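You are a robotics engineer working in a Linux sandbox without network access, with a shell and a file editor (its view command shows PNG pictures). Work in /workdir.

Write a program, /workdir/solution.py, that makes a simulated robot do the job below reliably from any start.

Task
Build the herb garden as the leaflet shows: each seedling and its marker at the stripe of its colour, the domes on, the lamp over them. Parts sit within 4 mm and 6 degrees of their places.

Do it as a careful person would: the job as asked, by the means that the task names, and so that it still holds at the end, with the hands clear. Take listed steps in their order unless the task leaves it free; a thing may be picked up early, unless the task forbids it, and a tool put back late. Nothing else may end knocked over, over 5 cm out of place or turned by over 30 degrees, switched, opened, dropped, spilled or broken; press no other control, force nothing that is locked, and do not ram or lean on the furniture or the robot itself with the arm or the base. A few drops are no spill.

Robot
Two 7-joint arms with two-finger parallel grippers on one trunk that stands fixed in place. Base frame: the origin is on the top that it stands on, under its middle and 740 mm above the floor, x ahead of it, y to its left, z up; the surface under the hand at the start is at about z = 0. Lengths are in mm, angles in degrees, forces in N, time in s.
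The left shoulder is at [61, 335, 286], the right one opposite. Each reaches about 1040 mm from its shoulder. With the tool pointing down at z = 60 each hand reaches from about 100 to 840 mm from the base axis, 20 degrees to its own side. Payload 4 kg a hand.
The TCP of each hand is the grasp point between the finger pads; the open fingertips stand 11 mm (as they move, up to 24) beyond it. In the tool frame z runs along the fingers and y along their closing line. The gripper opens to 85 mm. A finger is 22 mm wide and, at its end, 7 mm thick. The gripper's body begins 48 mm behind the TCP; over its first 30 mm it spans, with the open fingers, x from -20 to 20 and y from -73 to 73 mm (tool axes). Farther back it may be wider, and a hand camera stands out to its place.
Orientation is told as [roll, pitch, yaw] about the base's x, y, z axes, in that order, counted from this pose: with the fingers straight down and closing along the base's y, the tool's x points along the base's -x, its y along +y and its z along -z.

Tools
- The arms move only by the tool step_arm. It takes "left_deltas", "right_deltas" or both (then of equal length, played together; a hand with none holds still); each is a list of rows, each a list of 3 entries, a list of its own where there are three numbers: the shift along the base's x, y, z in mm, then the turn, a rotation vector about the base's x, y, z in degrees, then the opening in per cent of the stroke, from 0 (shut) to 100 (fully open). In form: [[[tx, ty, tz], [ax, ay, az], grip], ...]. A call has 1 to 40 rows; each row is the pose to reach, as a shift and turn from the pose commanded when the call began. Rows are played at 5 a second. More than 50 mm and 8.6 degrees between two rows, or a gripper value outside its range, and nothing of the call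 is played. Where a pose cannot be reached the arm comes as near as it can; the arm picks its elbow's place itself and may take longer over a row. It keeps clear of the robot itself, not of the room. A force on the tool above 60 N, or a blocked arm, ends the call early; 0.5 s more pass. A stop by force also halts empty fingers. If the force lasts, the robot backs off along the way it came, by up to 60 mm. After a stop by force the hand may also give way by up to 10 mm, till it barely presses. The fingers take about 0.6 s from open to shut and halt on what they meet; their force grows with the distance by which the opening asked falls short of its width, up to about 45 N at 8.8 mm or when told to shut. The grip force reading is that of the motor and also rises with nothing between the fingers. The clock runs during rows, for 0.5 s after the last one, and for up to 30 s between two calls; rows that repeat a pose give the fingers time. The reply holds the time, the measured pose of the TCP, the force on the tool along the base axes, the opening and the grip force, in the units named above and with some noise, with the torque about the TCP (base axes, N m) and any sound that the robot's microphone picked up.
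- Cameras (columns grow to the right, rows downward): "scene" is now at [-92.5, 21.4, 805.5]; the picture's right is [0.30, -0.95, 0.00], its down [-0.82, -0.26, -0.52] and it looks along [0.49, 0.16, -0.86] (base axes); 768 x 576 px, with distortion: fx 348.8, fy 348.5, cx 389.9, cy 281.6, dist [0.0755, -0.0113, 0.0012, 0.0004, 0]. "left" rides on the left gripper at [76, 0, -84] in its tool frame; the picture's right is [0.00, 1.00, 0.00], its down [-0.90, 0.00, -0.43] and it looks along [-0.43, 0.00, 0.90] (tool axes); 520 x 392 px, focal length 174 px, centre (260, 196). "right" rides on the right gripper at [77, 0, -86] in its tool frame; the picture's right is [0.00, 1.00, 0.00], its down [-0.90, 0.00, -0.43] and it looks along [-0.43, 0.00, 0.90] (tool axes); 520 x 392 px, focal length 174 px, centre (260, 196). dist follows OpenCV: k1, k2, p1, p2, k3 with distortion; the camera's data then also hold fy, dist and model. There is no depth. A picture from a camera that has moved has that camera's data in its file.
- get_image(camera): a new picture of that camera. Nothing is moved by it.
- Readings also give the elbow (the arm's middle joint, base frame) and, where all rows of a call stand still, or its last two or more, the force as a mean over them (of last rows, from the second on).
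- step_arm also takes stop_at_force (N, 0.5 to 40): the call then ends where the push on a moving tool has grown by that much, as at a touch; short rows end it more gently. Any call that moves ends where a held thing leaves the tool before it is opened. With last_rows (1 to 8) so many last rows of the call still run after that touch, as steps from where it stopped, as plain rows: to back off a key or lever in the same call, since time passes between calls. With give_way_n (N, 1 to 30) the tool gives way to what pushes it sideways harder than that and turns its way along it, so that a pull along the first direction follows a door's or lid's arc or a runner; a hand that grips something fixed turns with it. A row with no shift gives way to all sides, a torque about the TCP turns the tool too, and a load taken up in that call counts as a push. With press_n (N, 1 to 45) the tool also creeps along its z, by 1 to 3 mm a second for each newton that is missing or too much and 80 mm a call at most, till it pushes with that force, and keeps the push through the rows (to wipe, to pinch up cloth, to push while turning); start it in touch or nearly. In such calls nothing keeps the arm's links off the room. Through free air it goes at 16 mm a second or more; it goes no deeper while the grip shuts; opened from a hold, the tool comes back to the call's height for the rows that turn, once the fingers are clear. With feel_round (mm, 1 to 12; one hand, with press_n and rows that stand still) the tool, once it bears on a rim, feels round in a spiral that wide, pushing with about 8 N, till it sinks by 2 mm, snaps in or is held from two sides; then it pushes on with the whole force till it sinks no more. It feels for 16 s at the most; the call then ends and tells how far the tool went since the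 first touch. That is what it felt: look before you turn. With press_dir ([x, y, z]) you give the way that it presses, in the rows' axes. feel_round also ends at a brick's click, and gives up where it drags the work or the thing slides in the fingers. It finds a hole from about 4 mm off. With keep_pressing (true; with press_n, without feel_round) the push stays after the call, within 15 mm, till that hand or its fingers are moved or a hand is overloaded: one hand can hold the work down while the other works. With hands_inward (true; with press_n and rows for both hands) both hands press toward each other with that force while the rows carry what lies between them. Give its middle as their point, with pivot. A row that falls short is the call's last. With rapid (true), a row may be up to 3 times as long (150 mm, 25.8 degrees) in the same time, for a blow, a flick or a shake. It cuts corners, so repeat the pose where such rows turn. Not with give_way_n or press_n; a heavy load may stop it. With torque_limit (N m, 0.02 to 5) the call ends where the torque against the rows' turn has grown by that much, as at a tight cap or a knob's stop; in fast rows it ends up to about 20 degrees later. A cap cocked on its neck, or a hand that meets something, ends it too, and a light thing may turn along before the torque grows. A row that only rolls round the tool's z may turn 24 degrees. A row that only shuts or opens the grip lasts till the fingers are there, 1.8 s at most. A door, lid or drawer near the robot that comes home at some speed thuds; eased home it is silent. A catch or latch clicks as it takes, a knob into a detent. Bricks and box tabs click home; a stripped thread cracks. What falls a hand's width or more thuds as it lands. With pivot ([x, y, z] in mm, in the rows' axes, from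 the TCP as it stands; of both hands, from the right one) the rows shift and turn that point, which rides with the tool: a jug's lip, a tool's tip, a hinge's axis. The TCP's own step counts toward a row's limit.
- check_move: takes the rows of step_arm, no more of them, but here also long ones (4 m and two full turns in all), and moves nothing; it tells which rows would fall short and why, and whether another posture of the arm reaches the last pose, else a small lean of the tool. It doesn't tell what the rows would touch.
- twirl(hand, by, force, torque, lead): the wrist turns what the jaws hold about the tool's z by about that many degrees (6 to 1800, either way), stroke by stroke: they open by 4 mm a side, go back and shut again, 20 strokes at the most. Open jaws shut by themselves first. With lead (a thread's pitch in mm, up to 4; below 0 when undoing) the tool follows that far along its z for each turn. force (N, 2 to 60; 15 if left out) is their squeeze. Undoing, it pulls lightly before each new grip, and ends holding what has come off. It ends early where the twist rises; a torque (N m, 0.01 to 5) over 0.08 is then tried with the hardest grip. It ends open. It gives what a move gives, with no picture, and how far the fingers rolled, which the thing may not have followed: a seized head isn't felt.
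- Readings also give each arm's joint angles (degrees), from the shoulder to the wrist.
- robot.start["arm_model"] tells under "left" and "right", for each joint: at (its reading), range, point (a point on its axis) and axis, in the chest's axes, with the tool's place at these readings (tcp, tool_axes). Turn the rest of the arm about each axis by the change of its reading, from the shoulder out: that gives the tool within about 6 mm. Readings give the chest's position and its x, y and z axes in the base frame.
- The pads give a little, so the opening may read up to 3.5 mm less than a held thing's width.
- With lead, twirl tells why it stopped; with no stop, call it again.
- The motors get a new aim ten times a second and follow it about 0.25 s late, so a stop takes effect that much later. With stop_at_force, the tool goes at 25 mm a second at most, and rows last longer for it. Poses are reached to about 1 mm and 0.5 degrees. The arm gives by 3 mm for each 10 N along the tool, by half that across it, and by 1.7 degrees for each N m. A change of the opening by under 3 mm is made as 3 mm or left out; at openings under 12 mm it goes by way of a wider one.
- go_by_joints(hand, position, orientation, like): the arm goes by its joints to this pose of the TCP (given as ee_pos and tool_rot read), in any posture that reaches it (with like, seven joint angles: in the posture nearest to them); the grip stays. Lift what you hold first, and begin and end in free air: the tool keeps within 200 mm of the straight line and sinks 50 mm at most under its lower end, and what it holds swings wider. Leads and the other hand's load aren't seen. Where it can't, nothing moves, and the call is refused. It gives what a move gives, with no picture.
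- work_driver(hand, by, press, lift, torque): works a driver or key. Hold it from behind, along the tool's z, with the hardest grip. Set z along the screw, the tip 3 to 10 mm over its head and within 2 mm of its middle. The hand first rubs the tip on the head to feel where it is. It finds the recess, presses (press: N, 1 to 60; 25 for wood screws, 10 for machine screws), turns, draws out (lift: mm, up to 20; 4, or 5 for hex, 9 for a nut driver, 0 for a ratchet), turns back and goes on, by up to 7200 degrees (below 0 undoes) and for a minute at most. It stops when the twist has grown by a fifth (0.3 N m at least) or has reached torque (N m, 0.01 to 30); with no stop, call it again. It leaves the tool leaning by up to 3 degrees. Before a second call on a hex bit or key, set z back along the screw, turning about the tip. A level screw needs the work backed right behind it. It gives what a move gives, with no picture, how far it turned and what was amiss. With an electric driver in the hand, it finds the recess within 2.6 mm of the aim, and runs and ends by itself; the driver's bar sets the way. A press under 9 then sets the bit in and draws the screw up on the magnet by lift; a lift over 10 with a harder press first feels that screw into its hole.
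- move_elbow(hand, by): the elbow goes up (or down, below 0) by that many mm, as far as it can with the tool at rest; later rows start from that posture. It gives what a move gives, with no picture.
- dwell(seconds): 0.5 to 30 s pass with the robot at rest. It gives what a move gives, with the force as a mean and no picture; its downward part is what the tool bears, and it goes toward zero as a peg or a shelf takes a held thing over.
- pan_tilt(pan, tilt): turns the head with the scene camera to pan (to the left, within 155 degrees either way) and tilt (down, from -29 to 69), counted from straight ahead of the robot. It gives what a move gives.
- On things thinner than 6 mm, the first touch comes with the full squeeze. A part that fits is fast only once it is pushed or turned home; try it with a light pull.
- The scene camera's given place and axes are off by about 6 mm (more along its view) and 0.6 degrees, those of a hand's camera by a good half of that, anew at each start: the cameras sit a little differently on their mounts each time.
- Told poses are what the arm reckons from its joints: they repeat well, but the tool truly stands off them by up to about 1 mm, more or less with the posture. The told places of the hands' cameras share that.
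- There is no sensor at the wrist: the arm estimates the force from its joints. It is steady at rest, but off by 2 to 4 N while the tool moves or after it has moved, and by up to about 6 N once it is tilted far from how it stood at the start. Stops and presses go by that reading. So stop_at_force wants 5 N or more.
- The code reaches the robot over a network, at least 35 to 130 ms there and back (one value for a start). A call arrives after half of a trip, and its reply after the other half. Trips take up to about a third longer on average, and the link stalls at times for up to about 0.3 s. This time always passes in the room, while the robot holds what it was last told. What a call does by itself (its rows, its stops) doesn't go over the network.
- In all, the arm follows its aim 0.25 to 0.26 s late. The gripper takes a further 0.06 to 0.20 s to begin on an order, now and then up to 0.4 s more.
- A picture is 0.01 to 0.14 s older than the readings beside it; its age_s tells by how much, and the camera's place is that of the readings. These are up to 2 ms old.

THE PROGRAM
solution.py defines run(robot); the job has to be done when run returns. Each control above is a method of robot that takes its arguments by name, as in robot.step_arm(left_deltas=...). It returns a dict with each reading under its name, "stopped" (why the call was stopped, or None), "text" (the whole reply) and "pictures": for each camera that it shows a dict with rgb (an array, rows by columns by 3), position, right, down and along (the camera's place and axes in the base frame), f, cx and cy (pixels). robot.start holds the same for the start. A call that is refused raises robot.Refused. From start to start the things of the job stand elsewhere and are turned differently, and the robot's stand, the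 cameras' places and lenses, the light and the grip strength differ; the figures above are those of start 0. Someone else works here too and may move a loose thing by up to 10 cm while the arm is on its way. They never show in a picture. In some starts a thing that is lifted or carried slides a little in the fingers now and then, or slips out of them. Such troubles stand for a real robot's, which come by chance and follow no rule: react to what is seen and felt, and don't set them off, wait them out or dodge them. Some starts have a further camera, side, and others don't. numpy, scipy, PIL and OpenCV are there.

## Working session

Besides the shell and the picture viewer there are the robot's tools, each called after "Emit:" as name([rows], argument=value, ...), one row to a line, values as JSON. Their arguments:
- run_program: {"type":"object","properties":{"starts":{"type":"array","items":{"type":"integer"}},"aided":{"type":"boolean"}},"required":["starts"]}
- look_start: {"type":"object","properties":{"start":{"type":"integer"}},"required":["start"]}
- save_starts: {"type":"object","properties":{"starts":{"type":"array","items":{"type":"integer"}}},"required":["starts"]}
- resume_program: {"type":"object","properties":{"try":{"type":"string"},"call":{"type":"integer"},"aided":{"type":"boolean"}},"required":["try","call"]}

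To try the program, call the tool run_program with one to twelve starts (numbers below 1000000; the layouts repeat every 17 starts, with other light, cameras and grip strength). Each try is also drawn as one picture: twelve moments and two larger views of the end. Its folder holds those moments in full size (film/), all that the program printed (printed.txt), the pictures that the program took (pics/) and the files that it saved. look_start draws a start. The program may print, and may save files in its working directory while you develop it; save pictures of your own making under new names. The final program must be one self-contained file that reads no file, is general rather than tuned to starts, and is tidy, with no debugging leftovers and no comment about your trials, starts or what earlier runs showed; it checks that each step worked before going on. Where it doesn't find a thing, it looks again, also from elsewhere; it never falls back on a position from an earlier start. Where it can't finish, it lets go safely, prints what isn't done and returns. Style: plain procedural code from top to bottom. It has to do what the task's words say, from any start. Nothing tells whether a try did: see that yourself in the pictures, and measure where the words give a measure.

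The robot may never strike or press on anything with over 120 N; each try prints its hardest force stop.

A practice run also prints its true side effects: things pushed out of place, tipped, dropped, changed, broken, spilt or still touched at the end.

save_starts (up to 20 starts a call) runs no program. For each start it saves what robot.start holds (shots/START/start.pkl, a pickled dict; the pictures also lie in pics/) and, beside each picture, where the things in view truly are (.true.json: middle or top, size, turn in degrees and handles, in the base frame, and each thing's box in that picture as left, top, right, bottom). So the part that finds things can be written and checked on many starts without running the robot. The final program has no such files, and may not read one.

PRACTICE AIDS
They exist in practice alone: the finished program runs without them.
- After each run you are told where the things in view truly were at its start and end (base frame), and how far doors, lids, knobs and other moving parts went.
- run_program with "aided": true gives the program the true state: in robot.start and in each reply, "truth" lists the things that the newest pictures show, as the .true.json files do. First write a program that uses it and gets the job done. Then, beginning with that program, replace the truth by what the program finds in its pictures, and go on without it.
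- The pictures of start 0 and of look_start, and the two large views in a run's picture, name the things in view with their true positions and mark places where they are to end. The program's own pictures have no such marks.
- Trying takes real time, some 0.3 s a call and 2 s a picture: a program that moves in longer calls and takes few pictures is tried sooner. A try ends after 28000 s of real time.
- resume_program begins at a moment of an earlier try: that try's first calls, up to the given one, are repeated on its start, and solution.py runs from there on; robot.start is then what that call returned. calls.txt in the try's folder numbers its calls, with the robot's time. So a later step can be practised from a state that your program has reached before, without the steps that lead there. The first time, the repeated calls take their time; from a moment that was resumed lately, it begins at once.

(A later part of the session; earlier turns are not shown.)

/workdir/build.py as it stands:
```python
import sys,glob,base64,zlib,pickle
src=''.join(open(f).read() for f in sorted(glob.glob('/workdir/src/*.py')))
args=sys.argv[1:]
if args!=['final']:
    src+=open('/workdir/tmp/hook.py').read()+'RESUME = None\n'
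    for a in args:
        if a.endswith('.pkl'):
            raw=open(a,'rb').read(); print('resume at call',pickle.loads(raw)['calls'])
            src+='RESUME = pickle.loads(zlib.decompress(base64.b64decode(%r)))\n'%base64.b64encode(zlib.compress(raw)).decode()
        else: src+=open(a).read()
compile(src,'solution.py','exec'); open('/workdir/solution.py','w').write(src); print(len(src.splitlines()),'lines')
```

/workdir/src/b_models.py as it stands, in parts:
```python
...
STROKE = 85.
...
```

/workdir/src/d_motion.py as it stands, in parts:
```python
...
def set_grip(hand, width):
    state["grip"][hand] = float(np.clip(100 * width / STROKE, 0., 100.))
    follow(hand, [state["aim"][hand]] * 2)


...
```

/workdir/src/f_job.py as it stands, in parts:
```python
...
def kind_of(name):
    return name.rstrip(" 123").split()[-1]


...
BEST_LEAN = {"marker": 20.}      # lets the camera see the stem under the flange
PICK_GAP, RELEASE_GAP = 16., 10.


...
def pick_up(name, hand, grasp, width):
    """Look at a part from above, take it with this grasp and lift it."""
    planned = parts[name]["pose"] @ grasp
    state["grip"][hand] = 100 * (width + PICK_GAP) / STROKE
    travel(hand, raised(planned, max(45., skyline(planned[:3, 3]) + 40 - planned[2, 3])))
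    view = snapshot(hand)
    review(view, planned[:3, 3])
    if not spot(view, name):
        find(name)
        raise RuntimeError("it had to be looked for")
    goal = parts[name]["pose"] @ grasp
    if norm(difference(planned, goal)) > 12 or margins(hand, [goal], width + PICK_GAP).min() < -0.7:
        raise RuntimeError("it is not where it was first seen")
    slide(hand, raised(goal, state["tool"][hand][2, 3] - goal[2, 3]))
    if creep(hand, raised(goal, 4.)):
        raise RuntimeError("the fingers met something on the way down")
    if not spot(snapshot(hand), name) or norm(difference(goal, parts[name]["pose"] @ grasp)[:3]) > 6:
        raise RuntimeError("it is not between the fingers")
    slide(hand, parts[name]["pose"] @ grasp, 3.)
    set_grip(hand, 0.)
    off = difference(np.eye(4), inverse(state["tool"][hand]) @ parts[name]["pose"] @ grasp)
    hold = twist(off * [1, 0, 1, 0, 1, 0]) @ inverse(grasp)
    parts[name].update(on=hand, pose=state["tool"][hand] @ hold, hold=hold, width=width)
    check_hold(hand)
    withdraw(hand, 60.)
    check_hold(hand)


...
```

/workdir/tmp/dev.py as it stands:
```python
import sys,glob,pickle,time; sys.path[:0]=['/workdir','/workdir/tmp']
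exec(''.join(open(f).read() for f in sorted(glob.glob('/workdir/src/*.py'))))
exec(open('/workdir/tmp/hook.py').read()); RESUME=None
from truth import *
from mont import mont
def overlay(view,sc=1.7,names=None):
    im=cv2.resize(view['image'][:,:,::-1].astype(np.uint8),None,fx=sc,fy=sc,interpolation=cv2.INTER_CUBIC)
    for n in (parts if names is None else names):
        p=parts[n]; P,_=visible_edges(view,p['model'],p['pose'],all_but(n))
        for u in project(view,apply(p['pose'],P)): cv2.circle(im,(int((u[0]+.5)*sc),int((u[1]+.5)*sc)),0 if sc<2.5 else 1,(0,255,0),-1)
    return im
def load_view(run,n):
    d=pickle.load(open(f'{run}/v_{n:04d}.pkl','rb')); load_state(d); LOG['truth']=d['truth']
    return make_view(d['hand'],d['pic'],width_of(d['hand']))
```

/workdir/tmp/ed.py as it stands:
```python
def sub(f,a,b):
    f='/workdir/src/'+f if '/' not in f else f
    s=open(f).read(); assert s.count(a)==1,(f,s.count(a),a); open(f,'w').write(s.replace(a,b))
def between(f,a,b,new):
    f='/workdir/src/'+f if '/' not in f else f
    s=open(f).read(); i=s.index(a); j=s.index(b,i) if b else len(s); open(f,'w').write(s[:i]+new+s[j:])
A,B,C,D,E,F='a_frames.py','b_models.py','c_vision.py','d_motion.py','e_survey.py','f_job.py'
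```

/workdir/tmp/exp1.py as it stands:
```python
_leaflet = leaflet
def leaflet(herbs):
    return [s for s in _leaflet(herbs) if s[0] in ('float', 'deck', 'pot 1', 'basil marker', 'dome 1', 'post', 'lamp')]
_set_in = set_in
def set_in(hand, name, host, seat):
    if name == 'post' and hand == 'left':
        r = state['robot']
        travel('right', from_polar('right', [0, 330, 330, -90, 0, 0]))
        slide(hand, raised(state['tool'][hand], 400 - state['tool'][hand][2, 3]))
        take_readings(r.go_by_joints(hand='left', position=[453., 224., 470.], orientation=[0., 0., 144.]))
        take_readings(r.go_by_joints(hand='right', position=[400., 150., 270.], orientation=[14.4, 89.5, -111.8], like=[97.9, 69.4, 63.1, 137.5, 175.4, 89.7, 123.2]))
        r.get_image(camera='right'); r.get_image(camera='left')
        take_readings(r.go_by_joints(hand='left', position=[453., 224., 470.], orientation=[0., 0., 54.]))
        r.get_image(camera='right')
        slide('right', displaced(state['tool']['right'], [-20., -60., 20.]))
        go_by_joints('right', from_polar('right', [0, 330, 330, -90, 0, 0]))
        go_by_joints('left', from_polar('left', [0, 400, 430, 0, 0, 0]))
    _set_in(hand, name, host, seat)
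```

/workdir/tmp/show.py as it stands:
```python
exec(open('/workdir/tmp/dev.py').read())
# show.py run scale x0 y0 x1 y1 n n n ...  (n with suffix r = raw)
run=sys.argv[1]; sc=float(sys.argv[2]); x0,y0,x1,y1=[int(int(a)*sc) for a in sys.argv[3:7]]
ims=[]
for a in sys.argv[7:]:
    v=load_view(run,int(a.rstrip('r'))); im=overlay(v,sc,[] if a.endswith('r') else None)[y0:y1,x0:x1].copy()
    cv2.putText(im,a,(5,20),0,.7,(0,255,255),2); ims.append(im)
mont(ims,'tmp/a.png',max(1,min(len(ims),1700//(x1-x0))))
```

View /workdir/tmp/a.png

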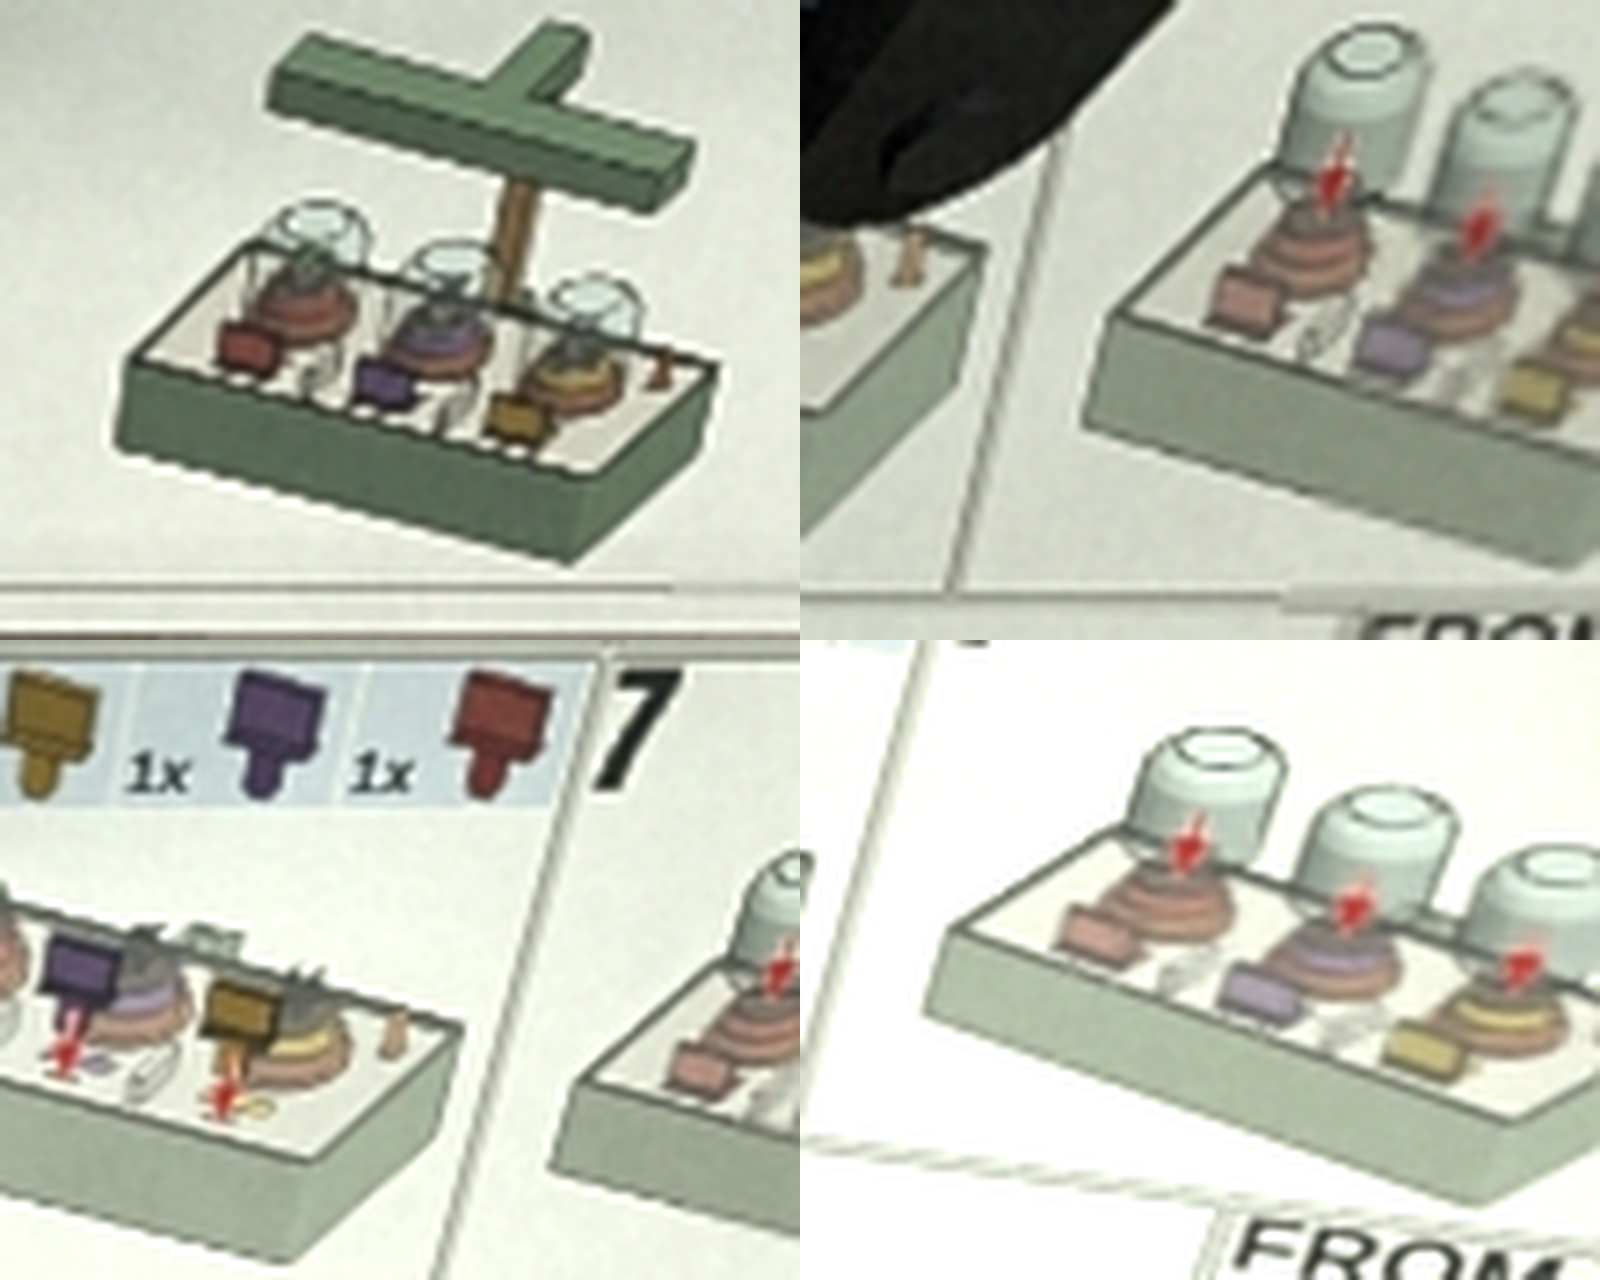

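```bash
cd /workdir && grep -E "^==|depth|seated|grasp|held|^[a-zA-Z]" runs/014_start21/printed.txt | cut -c1-150 | head -60; grep -E " w[0-9]" runs/014_start21/printed.txt | grep -oE " w[0-9.]+" | uniq | tr '\n' ' ' | cut -c1-1500
python3 - <<'E'
exec(open('/workdir/tmp/ed.py').read())
sub(F,"""    set_grip(hand, 0.)
    off =""","""    set_grip(hand, width - SQUEEZE.get(kind_of(name), STROKE))
    off =""")
sub(F,"PICK_GAP, RELEASE_GAP = 16., 10.","PICK_GAP, RELEASE_GAP = 16., 10.\nSQUEEZE = {\"dome\": 3.}           # a dome in the full grip turns oval and no longer fits its pot")
E
python3 build.py runs/015_start21/s_dome_1.pkl tmp/exp1.py
```

```text
== float call 41 t 96 wall 176
    grasp float right [76.0, 402.0, 84.0, 129.0, -0.0, -0.0] at [0.0, 0.0, 84.0] 0.4s
   depth 0 [-0.4 -0.3  0.6  0.   0.2  0. ]
   seated float 0.74 [-0.9  0.1 -0.3 -0.3 -1.4  0. ]
== deck call 59 t 130 wall 233
    grasp deck left [15.0, 352.0, 35.0, 3.0, 15.0, 0.0] at [40.0, -37.0, 34.0] 0.1s
   depth 0 [-0.4  0.8  0.4 -0.2 -0.3  0. ]
   seated deck 0.93 [ 0.2 -0.3  0.7 -0.   0.1  0.2]
== pot 1 call 84 t 175 wall 318
    grasp pot 1 left [-71.0, 652.0, 64.0, -109.0, -0.0, -0.0] at [0.0, 0.0, 64.0] 0.4s
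   depth 0 [-0.3  0.  -1.3  0.2  0.   0.2]
   seated pot 1 0.96 [-0.3 -0.1 -1.   0.2 -0.1  0. ]
== basil marker call 103 t 204 wall 376
    grasp basil marker left [-30.0, 525.0, 63.0, -58.0, 15.0, 0.0] at [3.0, 0.0, 55.0] 0.1s
   depth 0 [ 0.2 -0.4 -1.3 -0.1  0.1 -0.1]
   seated basil marker 0.95 [-0.2  0.2  0.7  1.4 -0.3  0.5]
== dome 1 call 123 t 233 wall 424
    grasp dome 1 right [9.0, 435.0, 41.0, 90.0, 0.0, -0.0] at [0.0, 0.0, 42.0] 0.2s
   depth 0 [-0.5  0.2  8.1 -0.1  0.1  0.2]
   depth 1 [ 0.1 -0.1  7.2 -0.1 -0.1 -0.2]
   depth 2 [ 0.3 -0.2  7.2  0.1  0.1  0.2]
   depth 3 [-0.8  0.3  7.1  0.2  0.2 -0.2]
   depth 4 [ 0.6 -1.   7.1 -0.1 -0.3 -0.1]
   depth 5 [ 0.4  1.3  6.8 -0.1  0.2 -0. ]
   depth 6 [-1.3 -0.8  6.8 -0.  -0.1 -0. ]
   depth 7 [ 1.1 -0.8  6.3  0.2  0.3  0. ]
   depth 8 [-0.6  1.   6.6 -0.2  0.   0. ]
   depth 9 [-0.2 -1.5  6.4  0.3 -0.1  0. ]
   depth 10 [ 1.7  1.4  6.4 -0.2  0.   0.1]
   depth 11 [-1.6  0.7  6.3 -0.  -0.   0.2]
   depth 12 [ 0.9 -1.3  6.5  0.  -0.3 -0.4]
   depth 13 [ 0.8  1.7  6.1  0.  -0.   0.2]
   depth 14 [-1.6 -0.5  6.4  0.2  0.3  0.2]
   depth 15 [ 2.2 -0.6  6.  -0.3 -0.4 -0.3]
   depth 16 [-1.3  1.9  6.1  0.4  0.3  0.2]
   depth 17 [ 0.2 -2.1  6.3 -0.1 -0.3 -0.2]
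   depth 18 [ 1.2  1.7  6.3 -0.1  0.3  0.3]
   depth 19 [-2.1 -0.9  6.2 -0.1 -0.1 -0.2]
dome 1: it does not go into its place
Not done: the dome 1 and all steps after it.
== end t 426 wall 868
 w85.1  w22.9  w6.8  w16.7  w22.4  w5.9  w16.7  w5.9  w16.1  w16.7  w63.6  w44.4  w57.6  w19.6  w4.0  w14.1  w72.4  w51.9  w14.1  w51.9 
resume at call 123
1566 lines
```

Emit:
resume_program(try="014_start21", call=123, aided=true)

```text
start 21: the program ran to its end; ended at 391 s after 82 calls; force stops 0; side effects: hg post is still touched; picture: runs/016_start21/film.png
truly, at the start (base frame, mm): herb garden tank middle [327.0, -23.0, 31.0], turned -90.0 degrees; water level float middle [159.0, 59.0, 37.0], turned -168.0 degrees; planting deck middle [301.0, 350.0, 11.0], turned 109.0 degrees; wick pot middle [184.0, -118.0, 26.0], turned -97.0 degrees; basil seedling middle [371.0, -363.0, 40.0], turned 142.0 degrees; basil marker middle [511.0, 150.0, 33.0], turned -88.0 degrees; seedling dome middle [490.0, -263.0, 30.0], turned -100.0 degrees; wick pot middle [270.0, -287.0, 26.0], turned -116.0 degrees; thyme seedling middle [287.0, -550.0, 40.0], turned 92.0 degrees; thyme marker middle [507.0, 254.0, 33.0], turned -88.0 degrees; seedling dome middle [651.0, -350.0, 30.0], turned 3.0 degrees; wick pot middle [306.0, -461.0, 26.0], turned 48.0 degrees; chives seedling middle [389.0, -211.0, 40.0], turned 180.0 degrees; chives marker middle [509.0, 202.0, 33.0], turned -88.0 degrees; seedling dome middle [594.0, -457.0, 30.0], turned -10.0 degrees; lamp post middle [505.0, 304.0, 101.0], turned -88.0 degrees
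truly, at the end (base frame, mm): herb garden tank middle [327.0, -22.0, 31.0], turned -90.0 degrees; water level float middle [350.0, -141.0, 45.0], turned 153.0 degrees; planting deck middle [316.0, -21.0, 63.0], turned -90.0 degrees; wick pot middle [184.0, -118.0, 26.0], turned -97.0 degrees; basil seedling middle [371.0, -363.0, 40.0], turned 142.0 degrees; basil marker middle [273.0, 59.0, 61.0], turned -90.0 degrees; seedling dome middle [327.0, 59.0, 91.0], turned -46.0 degrees; wick pot middle [327.0, 59.0, 46.0], turned -85.0 degrees; thyme seedling middle [287.0, -550.0, 40.0], turned 92.0 degrees; thyme marker middle [507.0, 254.0, 33.0], turned -88.0 degrees; seedling dome middle [651.0, -350.0, 30.0], turned 3.0 degrees; wick pot middle [306.0, -461.0, 26.0], turned 48.0 degrees; chives seedling middle [389.0, -211.0, 40.0], turned 180.0 degrees; chives marker middle [509.0, 202.0, 33.0], turned -88.0 degrees; seedling dome middle [594.0, -457.0, 30.0], turned -10.0 degrees; lamp post middle [389.0, -20.0, 156.0], turned -180.0 degrees
 -0.0, -0.2, 0.0, -0.0, -0.1]
  #191 step l t373 n1 [388.2, -21.8, 225.6] [-0.1, -1.6, 90.0] F[0.7, 0.8, 0.8] w14.1 q[33, 30, -23, 84, 13, 69, 32] 
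  #192 step l t377 n26 [388.4, -22.6, 185.9] [-0.2, -1.5, 90.1] F[-0.2, 0.8, 2.5] w14.1 q[33, 33, -23, 88, 15, 63, 30] stopped in row 19 (left hand): the force on the tool changed by as much as 
   depth 6 [ 1.  -1.  15.8  0.  -0.2  0.2]
  #193 step l t380 n11 [388.3, -22.2, 227.7] [-0.1, -1.5, 90.1] F[0.6, 0.3, -0.7] w14.1 q[33, 30, -24, 84, 13, 70, 32] 
  #194 picture left
    held post [0.9, 0.92, 0.94] d[3.9, 0.4, 0.7, -0.1, 1.2, 0.0]
    rec tank sp3.0 m0.92 s0.95 n114 d[0.1, -0.1, -0.3, 0.0, -0.0, 0.1]
  #195 step l t381 n1 [387.9, -20.7, 225.3] [-0.1, -2.0, 89.6] F[0.4, 1.0, 0.0] w14.1 q[33, 30, -24, 84, 14, 70, 32] 
  #196 step l t383 n26 [388.3, -21.1, 222.0] [-0.1, -2.1, 89.6] F[0.1, 0.5, 1.7] w14.1 q[33, 31, -23, 84, 14, 69, 32] stopped in row 5 (left hand): the force on the tool changed by as much as w
   depth 7 [ 0.2  0.8 52.4 -0.   0.1 -0.4]
  #197 step l t384 n2 [388.2, -21.2, 226.6] [-0.1, -2.0, 89.6] F[-0.2, 0.1, -0.6] w14.1 q[33, 30, -24, 84, 14, 70, 32] 
  #198 picture left
    held post [0.88, 0.85, 0.9] d[2.5, 0.7, 0.9, -0.3, 0.6, 0.0]
    rec tank sp3.0 m0.89 s0.96 n118 d[-0.1, 0.2, -0.0, 0.0, -0.0, -0.0]
  #199 step l t385 n1 [385.8, -21.5, 225.6] [0.0, -1.5, 90.1] F[1.1, 0.9, 0.7] w14.1 q[33, 30, -24, 85, 13, 69, 31] 
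  #200 step l t386 n26 [386.2, -21.7, 222.1] [0.0, -1.5, 90.1] F[-0.3, 0.4, 1.2] w14.1 q[33, 30, -24, 85, 13, 69, 31] stopped in row 5 (left hand): the force on the tool changed by as much as w
   depth 8 [-2.5 -0.3 52.3 -0.1  0.4  0.2]
  #201 step l t387 n2 [386.3, -21.2, 226.6] [-0.1, -1.5, 90.1] F[0.1, 1.5, -0.5] w14.1 q[33, 30, -24, 85, 13, 69, 31] 
  #202 picture left
    held post [0.89, 0.88, 0.88] d[4.3, 0.8, 1.1, -0.3, 1.2, 0.0]
    rec tank sp3.0 m0.86 s0.88 n113 d[-0.2, -0.2, -0.2, 0.0, -0.0, 0.1]
  #203 step l t388 n1 [388.7, -21.9, 225.6] [-0.6, -2.0, 90.1] F[0.7, 0.7, 0.9] w14.1 q[33, 30, -23, 84, 14, 70, 31] 
  #204 step l t390 n26 [388.9, -22.3, 221.8] [-0.5, -2.0, 90.1] F[-0.9, 0.3, 1.3] w14.1 q[33, 30, -23, 84, 14, 69, 31] stopped in row 5 (left hand): the force on the tool changed by as much as w
   depth 9 [ 1.8 -1.1 51.9 -0.2 -0.1  0.1]
  #205 step l t391 n2 [388.6, -21.8, 227.1] [-0.6, -1.9, 90.1] F[0.2, 0.2, 0.2] w14.1 q[33, 30, -23, 84, 14, 70, 31] 
post: it does not go into its place
Not done: the post and all steps after it.
== end t 391 wall 374
```

```bash
cd /workdir && cut -c1-175 runs/016_start21/printed.txt | head -120
```

```text
== dome 1 call 123 t 233 wall 1
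    grasp dome 1 right [9.0, 435.0, 41.0, 90.0, 0.0, -0.0] at [0.0, 0.0, 42.0] 0.2s
  #124 step r t237 n15 [489.6, -263.4, 127.0] [0.1, 0.0, -80.9] F[-0.7, 0.1, 1.4] w72.4 q[12, 29, 4, 104, -3, 46, 93] 
  #125 picture right
    rec dome 1 sp3.0 m0.98 s0.98 n61 d[0.8, -0.7, -0.7, -0.0, 0.0, -0.0]
    rec chives seedling sp3.0 m0.95 s0.95 n114 d[0.5, -0.6, 0.1, 0.0, 0.0, -0.0]
    rec dome 1 sp3.0 m0.98 s0.98 n61 d[0.0, -0.1, -0.3, -0.0, 0.0, -0.0]
  #126 step r t238 n1 [490.5, -264.4, 126.5] [0.2, 0.0, -80.9] F[-0.7, 0.3, 1.1] w72.4 q[11, 29, 4, 104, -3, 46, 93] 
  #127 step r t242 n17 [490.3, -264.3, 43.8] [0.1, 0.0, -80.9] F[-0.9, -0.7, 2.3] w72.4 q[11, 38, 4, 108, -5, 33, 95] 
  #128 picture right
    rec dome 1 sp3.0 m0.93 s0.93 n77 d[-0.3, -0.2, 0.5, 0.0, 0.0, -0.0]
  #129 step r t243 n2 [489.6, -265.5, 41.2] [-0.1, 0.1, -80.5] F[-0.7, -0.6, 0.7] w72.4 q[11, 39, 4, 108, -4, 33, 95] 
  #130 step r t246 n2 [489.6, -265.5, 41.3] [-0.1, 0.1, -80.5] F[-0.7, -0.7, 0.9] w54.8 q[11, 39, 4, 108, -4, 33, 95] 
  #131 step r t248 n6 [489.3, -265.5, 101.2] [0.0, 0.1, -80.5] F[-0.5, -0.6, -0.3] w54.8 q[11, 32, 4, 106, -3, 42, 94] 
  #132 step l t252 n15 [380.0, 331.1, 329.2] [-0.1, 0.0, 149.0] F[-0.3, 0.2, -0.1] w14.1 q[33, 1, 35, 102, 0, 78, 32] 
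  #133 step r t255 n14 [327.7, 58.2, 171.7] [0.0, -0.1, -30.3] F[0.6, -1.0, 0.7] w54.8 q[48, 30, -12, 93, 7, 58, 88] 
  #134 picture right
    held dome 1 [0.88, 0.87, 0.89] d[0.5, -0.2, -0.2, -0.0, 0.3, 0.0]
    rec deck sp3.0 m0.89 s0.89 n286 d[0.8, 0.1, 0.2, 0.0, -0.0, 0.0]
  #135 step r t256 n1 [329.1, 57.5, 162.3] [0.0, 0.0, -29.8] F[-0.7, 0.1, 1.5] w54.8 q[47, 31, -12, 94, 7, 56, 89] 
  #136 step r t257 n2 [329.2, 57.4, 152.9] [0.0, 0.0, -29.8] F[-0.1, -0.4, 2.3] w54.8 q[47, 32, -12, 94, 8, 55, 88] 
  #137 picture right
    held dome 1 [0.88, 0.88, 0.86] d[0.5, -0.3, -0.2, -0.1, 0.3, 0.0]
    rec deck sp3.0 m0.90 s0.90 n285 d[0.2, 0.1, -0.3, 0.0, 0.0, 0.0]
  #138 step r t258 n2 [329.6, 57.8, 149.9] [0.0, 0.0, -29.8] F[0.0, -0.8, 2.8] w54.8 q[47, 32, -12, 95, 8, 54, 88] 
  #139 step r t264 n23 [329.4, 58.5, 95.3] [0.0, 0.0, -29.8] F[0.3, 1.1, 4.6] w54.3 q[48, 37, -11, 98, 9, 46, 87] stopped in row 23 (right hand): the held thing left the tool;
   depth 0 [-0.2  0.7 -7.5  0.1  0.   0.1]
  #140 step r t265 n2 [329.3, 58.4, 95.1] [0.0, 0.0, -29.8] F[-0.2, 0.6, 2.5] w66.4 q[48, 37, -11, 98, 9, 46, 87] 
  #141 step r t267 n6 [329.7, 58.5, 150.5] [0.1, 0.0, -29.8] F[-0.2, 0.1, 0.0] w66.4 q[47, 32, -13, 94, 8, 54, 88] 
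  #142 picture right
    rec deck sp3.0 m0.88 s0.88 n291 d[-0.0, 0.0, 0.1, 0.0, -0.0, -0.0]
    rec dome 1 sp2.0 m0.78 s0.78 n72 d[-0.9, -0.0, -1.8, 0.7, 2.5, 0.0]
   seated dome 1 0.78 [-0.9 -0.  -1.8  0.7  2.5  0. ]
== post call 142 t 267 wall 78
    grasp post left [-3.0, 445.0, 172.0, 6.0, -0.0, 0.0] at [0.0, 0.0, 166.0] 0.1s
  #143 step l t269 n9 [504.4, 303.2, 216.8] [0.1, -0.1, -177.8] F[-0.3, 0.2, 0.6] w29.9 q[28, 26, 37, 95, -17, 65, 11] 
  #144 picture left
    rec rack sp3.0 m0.97 s0.97 n117 d[-0.0, 0.3, 0.2, 0.0, 0.0, -0.2]
    rec post sp3.0 m0.90 s0.90 n44 d[-0.3, -0.1, -0.1, -0.0, 0.0, -0.5]
  #145 step l t270 n1 [504.1, 303.1, 217.1] [0.1, 0.0, -178.4] F[-1.0, 0.0, 0.5] w29.9 q[28, 26, 37, 95, -17, 65, 11] 
  #146 step l t273 n9 [504.2, 302.9, 175.8] [0.1, -0.1, -178.4] F[0.4, 1.3, 1.1] w29.9 q[27, 29, 35, 99, -19, 58, 13] 
  #147 picture left
    rec post sp3.0 m0.91 s0.91 n52 d[0.1, 0.0, -0.5, -0.1, 0.0, -0.2]
  #148 step l t274 n2 [505.1, 304.1, 172.1] [0.1, 0.0, -178.3] F[-0.2, 0.1, 0.5] w29.9 q[27, 29, 35, 99, -19, 58, 14] 
  #149 step l t276 n2 [504.8, 303.3, 172.2] [-0.4, 0.0, -178.3] F[-0.6, 0.7, 1.1] w14.1 q[27, 29, 35, 99, -19, 58, 13] 
  #150 step l t277 n6 [505.1, 303.9, 232.7] [-0.4, 0.0, -178.4] F[0.9, 0.4, 0.3] w14.1 q[28, 25, 36, 93, -15, 67, 10] 
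  #151 step r t286 n39 [389.3, -329.9, 329.9] [0.0, 0.0, 89.8] F[0.7, 1.7, 1.3] w66.4 q[27, 2, 29, 100, -1, 78, -88] 
  #152 step l t288 n6 [504.6, 303.3, 399.7] [-0.4, 0.0, -178.4] F[-0.8, 0.9, -1.1] w14.1 q[28, 20, 38, 68, -12, 96, 6] 
  #153 go_b l t290 n0 [453.2, 224.0, 470.0] [-0.2, 0.0, 144.0] F[0.5, 0.7, -0.2] w14.1 q[26, 14, 16, 60, -4, 106, 25] 
  #154 go_b r t299 n0 [400.0, 150.6, 270.1] [21.5, 89.3, -104.7] F[0.1, 0.9, 0.3] w66.4 q[38, 48, -23, 138, -1, -92, 17] 
  #155 picture right
  #156 picture left
  #157 go_b l t304 n0 [453.3, 224.0, 470.5] [-0.1, -0.1, 53.9] F[-0.2, 0.5, 0.2] w14.1 q[16, 14, 1, 60, 0, 106, 111] 
  #158 picture right
  #159 step r t306 n3 [386.2, 108.3, 283.6] [14.1, 89.4, -112.1] F[-0.6, 2.3, 1.3] w66.4 q[21, 54, -45, 145, 2, -97, 35] 
  #160 go_b r t316 n0 [389.9, -330.0, 330.2] [-0.1, -0.1, 89.9] F[1.5, 0.9, 0.9] w66.4 q[3, 3, 4, 99, 0, 78, -90] 
  #161 go_b l t322 n0 [460.2, 330.4, 430.3] [0.2, -0.1, -179.9] F[-0.2, -1.0, 0.2] w14.1 q[2, 12, 3, 70, -1, 98, 1] 
  #162 step l t326 n18 [390.9, -22.2, 304.7] [-0.1, 0.3, 90.1] F[0.0, 1.3, 1.4] w14.1 q[32, 26, -24, 75, 11, 80, 34] 
  #163 picture left
    held post [0.78, 0.83, 0.84] d[2.8, 1.4, 0.9, -0.3, 0.7, 0.0]
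    rec tank sp3.0 m0.72 s0.97 n117 d[-2.0, -0.9, -0.4, 0.0, 0.0, -0.2]
  #164 step l t327 n1 [389.4, -22.7, 294.9] [-0.6, -0.6, 89.7] F[-1.3, 1.2, -0.3] w14.1 q[32, 27, -24, 76, 12, 79, 34] 
  #165 step l t330 n13 [389.2, -22.7, 229.8] [-0.6, -0.6, 89.8] F[0.6, 0.2, 1.6] w14.1 q[32, 29, -24, 85, 13, 69, 32] 
  #166 picture left
    held post [0.91, 0.9, 0.85] d[1.3, -0.2, 0.8, -0.0, 0.1, -0.0]
    rec tank sp3.0 m0.89 s0.93 n124 d[0.0, -0.3, -0.1, 0.0, -0.1, 0.1]
  #167 step l t332 n2 [388.4, -22.2, 227.4] [0.0, -0.1, 89.7] F[0.0, 0.6, 1.5] w14.1 q[32, 30, -24, 85, 12, 68, 33] 
  #168 step l t336 n26 [388.9, -22.7, 186.3] [0.0, 0.0, 89.8] F[-0.9, 0.0, 1.6] w14.1 q[32, 32, -23, 89, 14, 62, 32] stopped in row 20 (left hand): the force on the tool chang
   depth 0 [ 0.4 -0.7 15.3 -0.1  0.1 -0.1]
  #169 step l t339 n11 [388.4, -22.7, 227.8] [-0.1, -0.1, 89.7] F[-0.3, 1.2, -1.1] w14.1 q[32, 30, -24, 85, 12, 68, 33] 
  #170 picture left
    held post [0.92, 0.92, 0.92] d[2.8, -0.5, 0.9, 0.1, 0.6, -0.0]
    rec tank sp3.0 m0.91 s0.97 n103 d[0.1, -0.1, 0.1, 0.0, -0.1, 0.0]
  #171 step l t340 n1 [387.4, -22.8, 226.4] [0.0, -0.6, 90.3] F[-0.6, 1.0, 1.3] w14.1 q[32, 30, -24, 85, 13, 68, 32] 
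  #172 step l t345 n26 [388.7, -23.1, 186.3] [-0.1, -0.8, 90.3] F[-0.5, -0.4, 1.8] w14.1 q[33, 32, -23, 89, 14, 62, 30] stopped in row 20 (left hand): the force on the tool ch
   depth 1 [ 0.6 -0.2 15.   0.1 -0.1  0.3]
  #173 step l t348 n11 [388.3, -22.3, 228.2] [-0.1, -0.9, 90.3] F[-0.3, 0.8, 0.5] w14.1 q[32, 30, -24, 84, 13, 69, 32] 
  #174 picture left
    held post [0.92, 0.84, 0.9] d[2.9, -0.9, 0.6, 0.2, 0.8, -0.0]
    rec tank sp3.0 m0.93 s0.95 n111 d[-0.1, 0.2, 0.1, -0.0, -0.0, -0.1]
  #175 step l t349 n1 [387.3, -22.5, 226.9] [-0.1, -0.9, 89.8] F[-0.3, 0.5, 0.6] w14.1 q[32, 30, -24, 85, 13, 69, 32] 
  #176 step l t353 n26 [388.5, -22.3, 186.0] [0.0, -0.8, 89.8] F[1.5, -0.2, 2.1] w14.1 q[33, 32, -23, 89, 14, 62, 31] stopped in row 19 (left hand): the force on the tool chan
   depth 2 [ 0.6  0.4 14.8 -0.  -0.1 -0.1]
  #177 step l t356 n11 [387.6, -21.5, 228.6] [0.2, -0.8, 89.7] F[-0.5, 0.0, -0.1] w14.1 q[32, 30, -24, 84, 13, 69, 32] 
  #178 picture left
    held post [0.88, 0.88, 0.82] d[3.1, -1.0, 0.5, 0.2, 0.8, -0.0]
    rec tank sp3.0 m0.80 s0.96 n107 d[0.2, -0.0, -0.3, 0.0, -0.0, 0.0]
  #179 step l t357 n1 [386.7, -22.6, 226.8] [0.2, -0.8, 89.7] F[-1.1, 0.9, 0.5] w14.1 q[32, 30, -24, 85, 13, 69, 32] 
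  #180 step l t359 n26 [387.5, -23.2, 222.0] [0.3, -0.8, 89.7] F[-1.0, 0.4, 1.6] w14.1 q[32, 30, -24, 85, 13, 68, 32] stopped in row 5 (left hand): the force on the tool chang
   depth 3 [-1.3 -0.6 51.1 -0.1  0.2 -0.2]
  #181 step l t360 n2 [387.2, -22.6, 228.3] [0.2, -0.8, 89.8] F[-1.1, 0.7, -0.5] w14.1 q[32, 30, -24, 84, 13, 69, 32] 
  #182 picture left
    held post [0.91, 0.9, 0.9] d[1.8, 1.0, 0.9, -0.4, 0.3, 0.0]
    rec tank sp3.0 m0.90 s0.92 n102 d[-0.1, -0.1, -0.2, 0.0, -0.0, -0.1]
  #183 step l t361 n1 [388.3, -21.2, 225.5] [-0.3, -1.3, 89.8] F[0.2, 0.8, 0.3] w14.1 q[33, 30, -24, 85, 13, 69, 32] 
  #184 step l t362 n26 [388.7, -21.8, 222.3] [-0.3, -1.3, 89.8] F[-0.6, 1.8, 1.5] w14.1 q[33, 30, -24, 85, 14, 68, 32] stopped in row 4 (left hand): the force on the tool chan
   depth 4 [ 0.8  0.1 52.5  0.1  0.  -0. ]
  #185 step l t363 n2 [388.0, -21.2, 226.3] [-0.3, -1.3, 89.8] F[-0.1, -0.1, 0.4] w14.1 q[33, 30, -24, 85, 13, 69, 32] 
  #186 picture left
    held post [0.86, 0.84, 0.87] d[-0.2, 0.4, 0.8, -0.1, -0.4, 0.0]
    rec tank sp3.0 m0.90 s0.97 n123 d[0.2, 0.1, 0.4, 0.0, -0.0, 0.2]
  #187 step l t364 n1 [387.6, -20.3, 225.3] [-0.1, -0.5, 90.1] F[-0.6, 0.6, -0.4] w14.1 q[32, 29, -24, 86, 13, 68, 32] 
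  #188 step l t369 n26 [387.9, -21.7, 186.0] [-0.2, -0.5, 90.1] F[0.3, 0.4, 1.0] w14.1 q[32, 32, -23, 89, 14, 62, 31] stopped in row 20 (left hand): the force on the tool chan
   depth 5 [ 0.1 -0.5 16.  -0.  -0.2  0.1]
  #189 step l t372 n11 [386.8, -20.7, 227.2] [0.0, -0.5, 90.1] F[-0.5, 0.6, -0.5] w14.1 q[32, 29, -24, 85, 13, 68, 32] 
  #190 picture left
    held post [0.88, 0.91, 0.91] d[2.4, 0.1, 1.0, -0.0, 0.6, 0.0]
    rec tank sp3.0 m0.86 s0.93 n106 d[-0.1, -0.0, -0.2, 0.0, -0.0, -0.1]
  #191 step l t373 n1 [388.2, -21.8, 225.6] [-0.1, -1.6, 90.0] F[0.7, 0.8, 0.8] w14.1 q[33, 30, -23, 84, 13, 69, 32] 
  #192 step l t377 n26 [388.4, -22.6, 185.9] [-0.2, -1.5, 90.1] F[-0.2, 0.8, 2.5] w14.1 q[33, 33, -23, 88, 15, 63, 30] stopped in row 19 (left hand): the force on the tool cha
   depth 6 [ 1.  -1.  15.8  0.  -0.2  0.2]
  #193 step l t380 n11 [388.3, -22.2, 227.7] [-0.1, -1.5, 90.1] F[0.6, 0.3, -0.7] w14.1 q[33, 30, -24, 84, 13, 70, 32] 
  #194 picture left
    held post [0.9, 0.92, 0.94] d[3.9, 0.4, 0.7, -0.1, 1.2, 0.0]
    rec tank sp3.0 m0.92 s0.95 n114 d[0.1, -0.1, -0.3, 0.0, -0.0, 0.1]
  #195 step l t381 n1 [387.9, -20.7, 225.3] [-0.1, -2.0, 89.6] F[0.4, 1.0, 0.0] w14.1 q[33, 30, -24, 84, 14, 70, 32] 
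  #196 step l t383 n26 [388.3, -21.1, 222.0] [-0.1, -2.1, 89.6] F[0.1, 0.5, 1.7] w14.1 q[33, 31, -23, 84, 14, 69, 32] stopped in row 5 (left hand): the force on the tool chang
   depth 7 [ 0.2  0.8 52.4 -0.   0.1 -0.4]
  #197 step l t384 n2 [388.2, -21.2, 226.6] [-0.1, -2.0, 89.6] F[-0.2, 0.1, -0.6] w14.1 q[33, 30, -24, 84, 14, 70, 32] 
  #198 picture left
```

View /workdir/runs/016_start21/film.png

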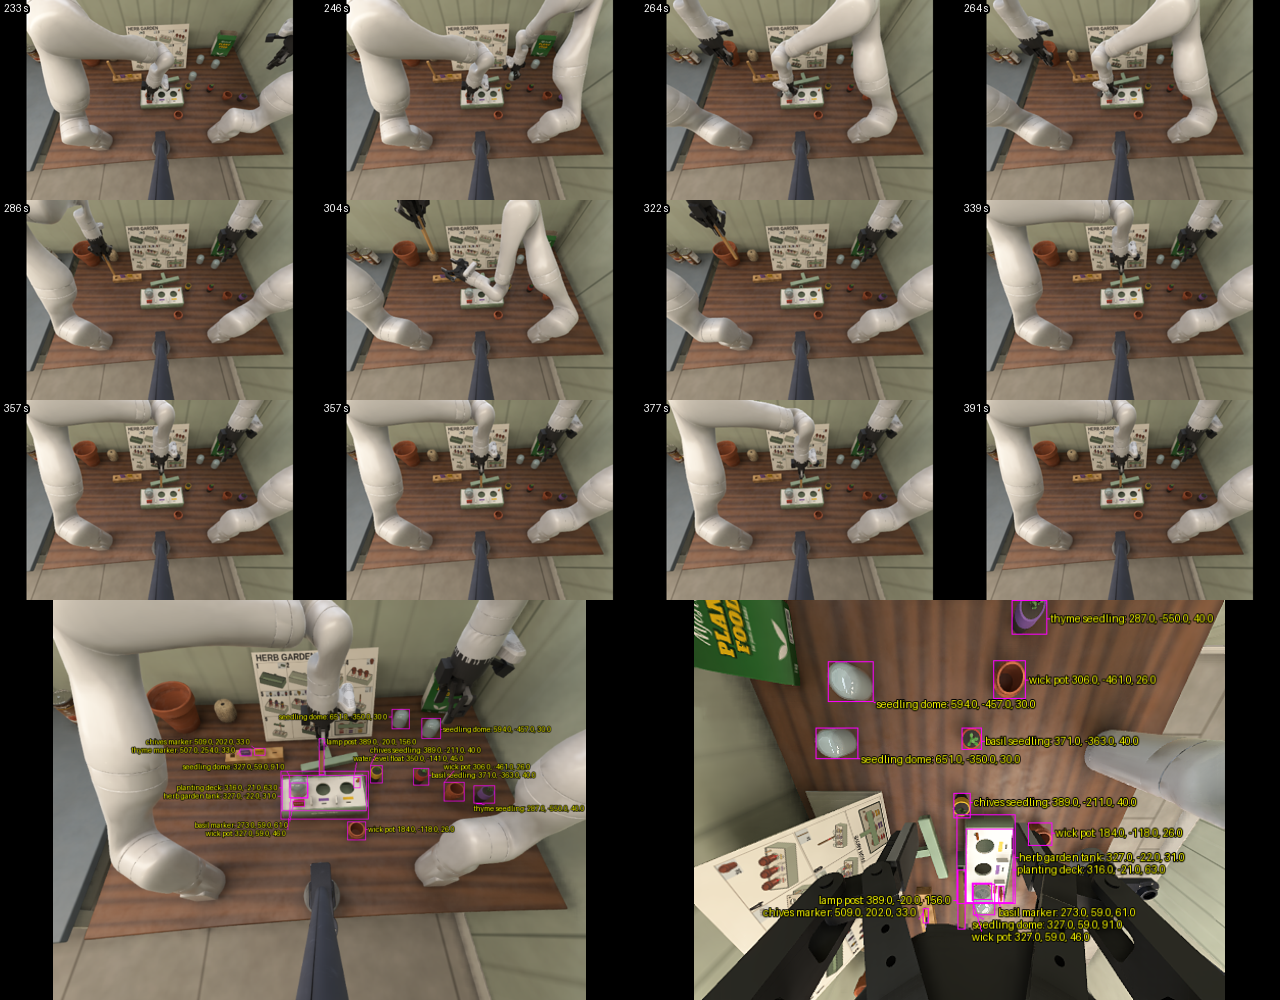

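```bash
cd /workdir && python3 tmp/show.py runs/016_start21 3 170 0 350 300 155r 158r 166r 166 && cp tmp/a.png tmp/b.png; python3 tmp/show.py runs/016_start21 8 215 130 305 260 166r 166 
```

```text
(no output)
```

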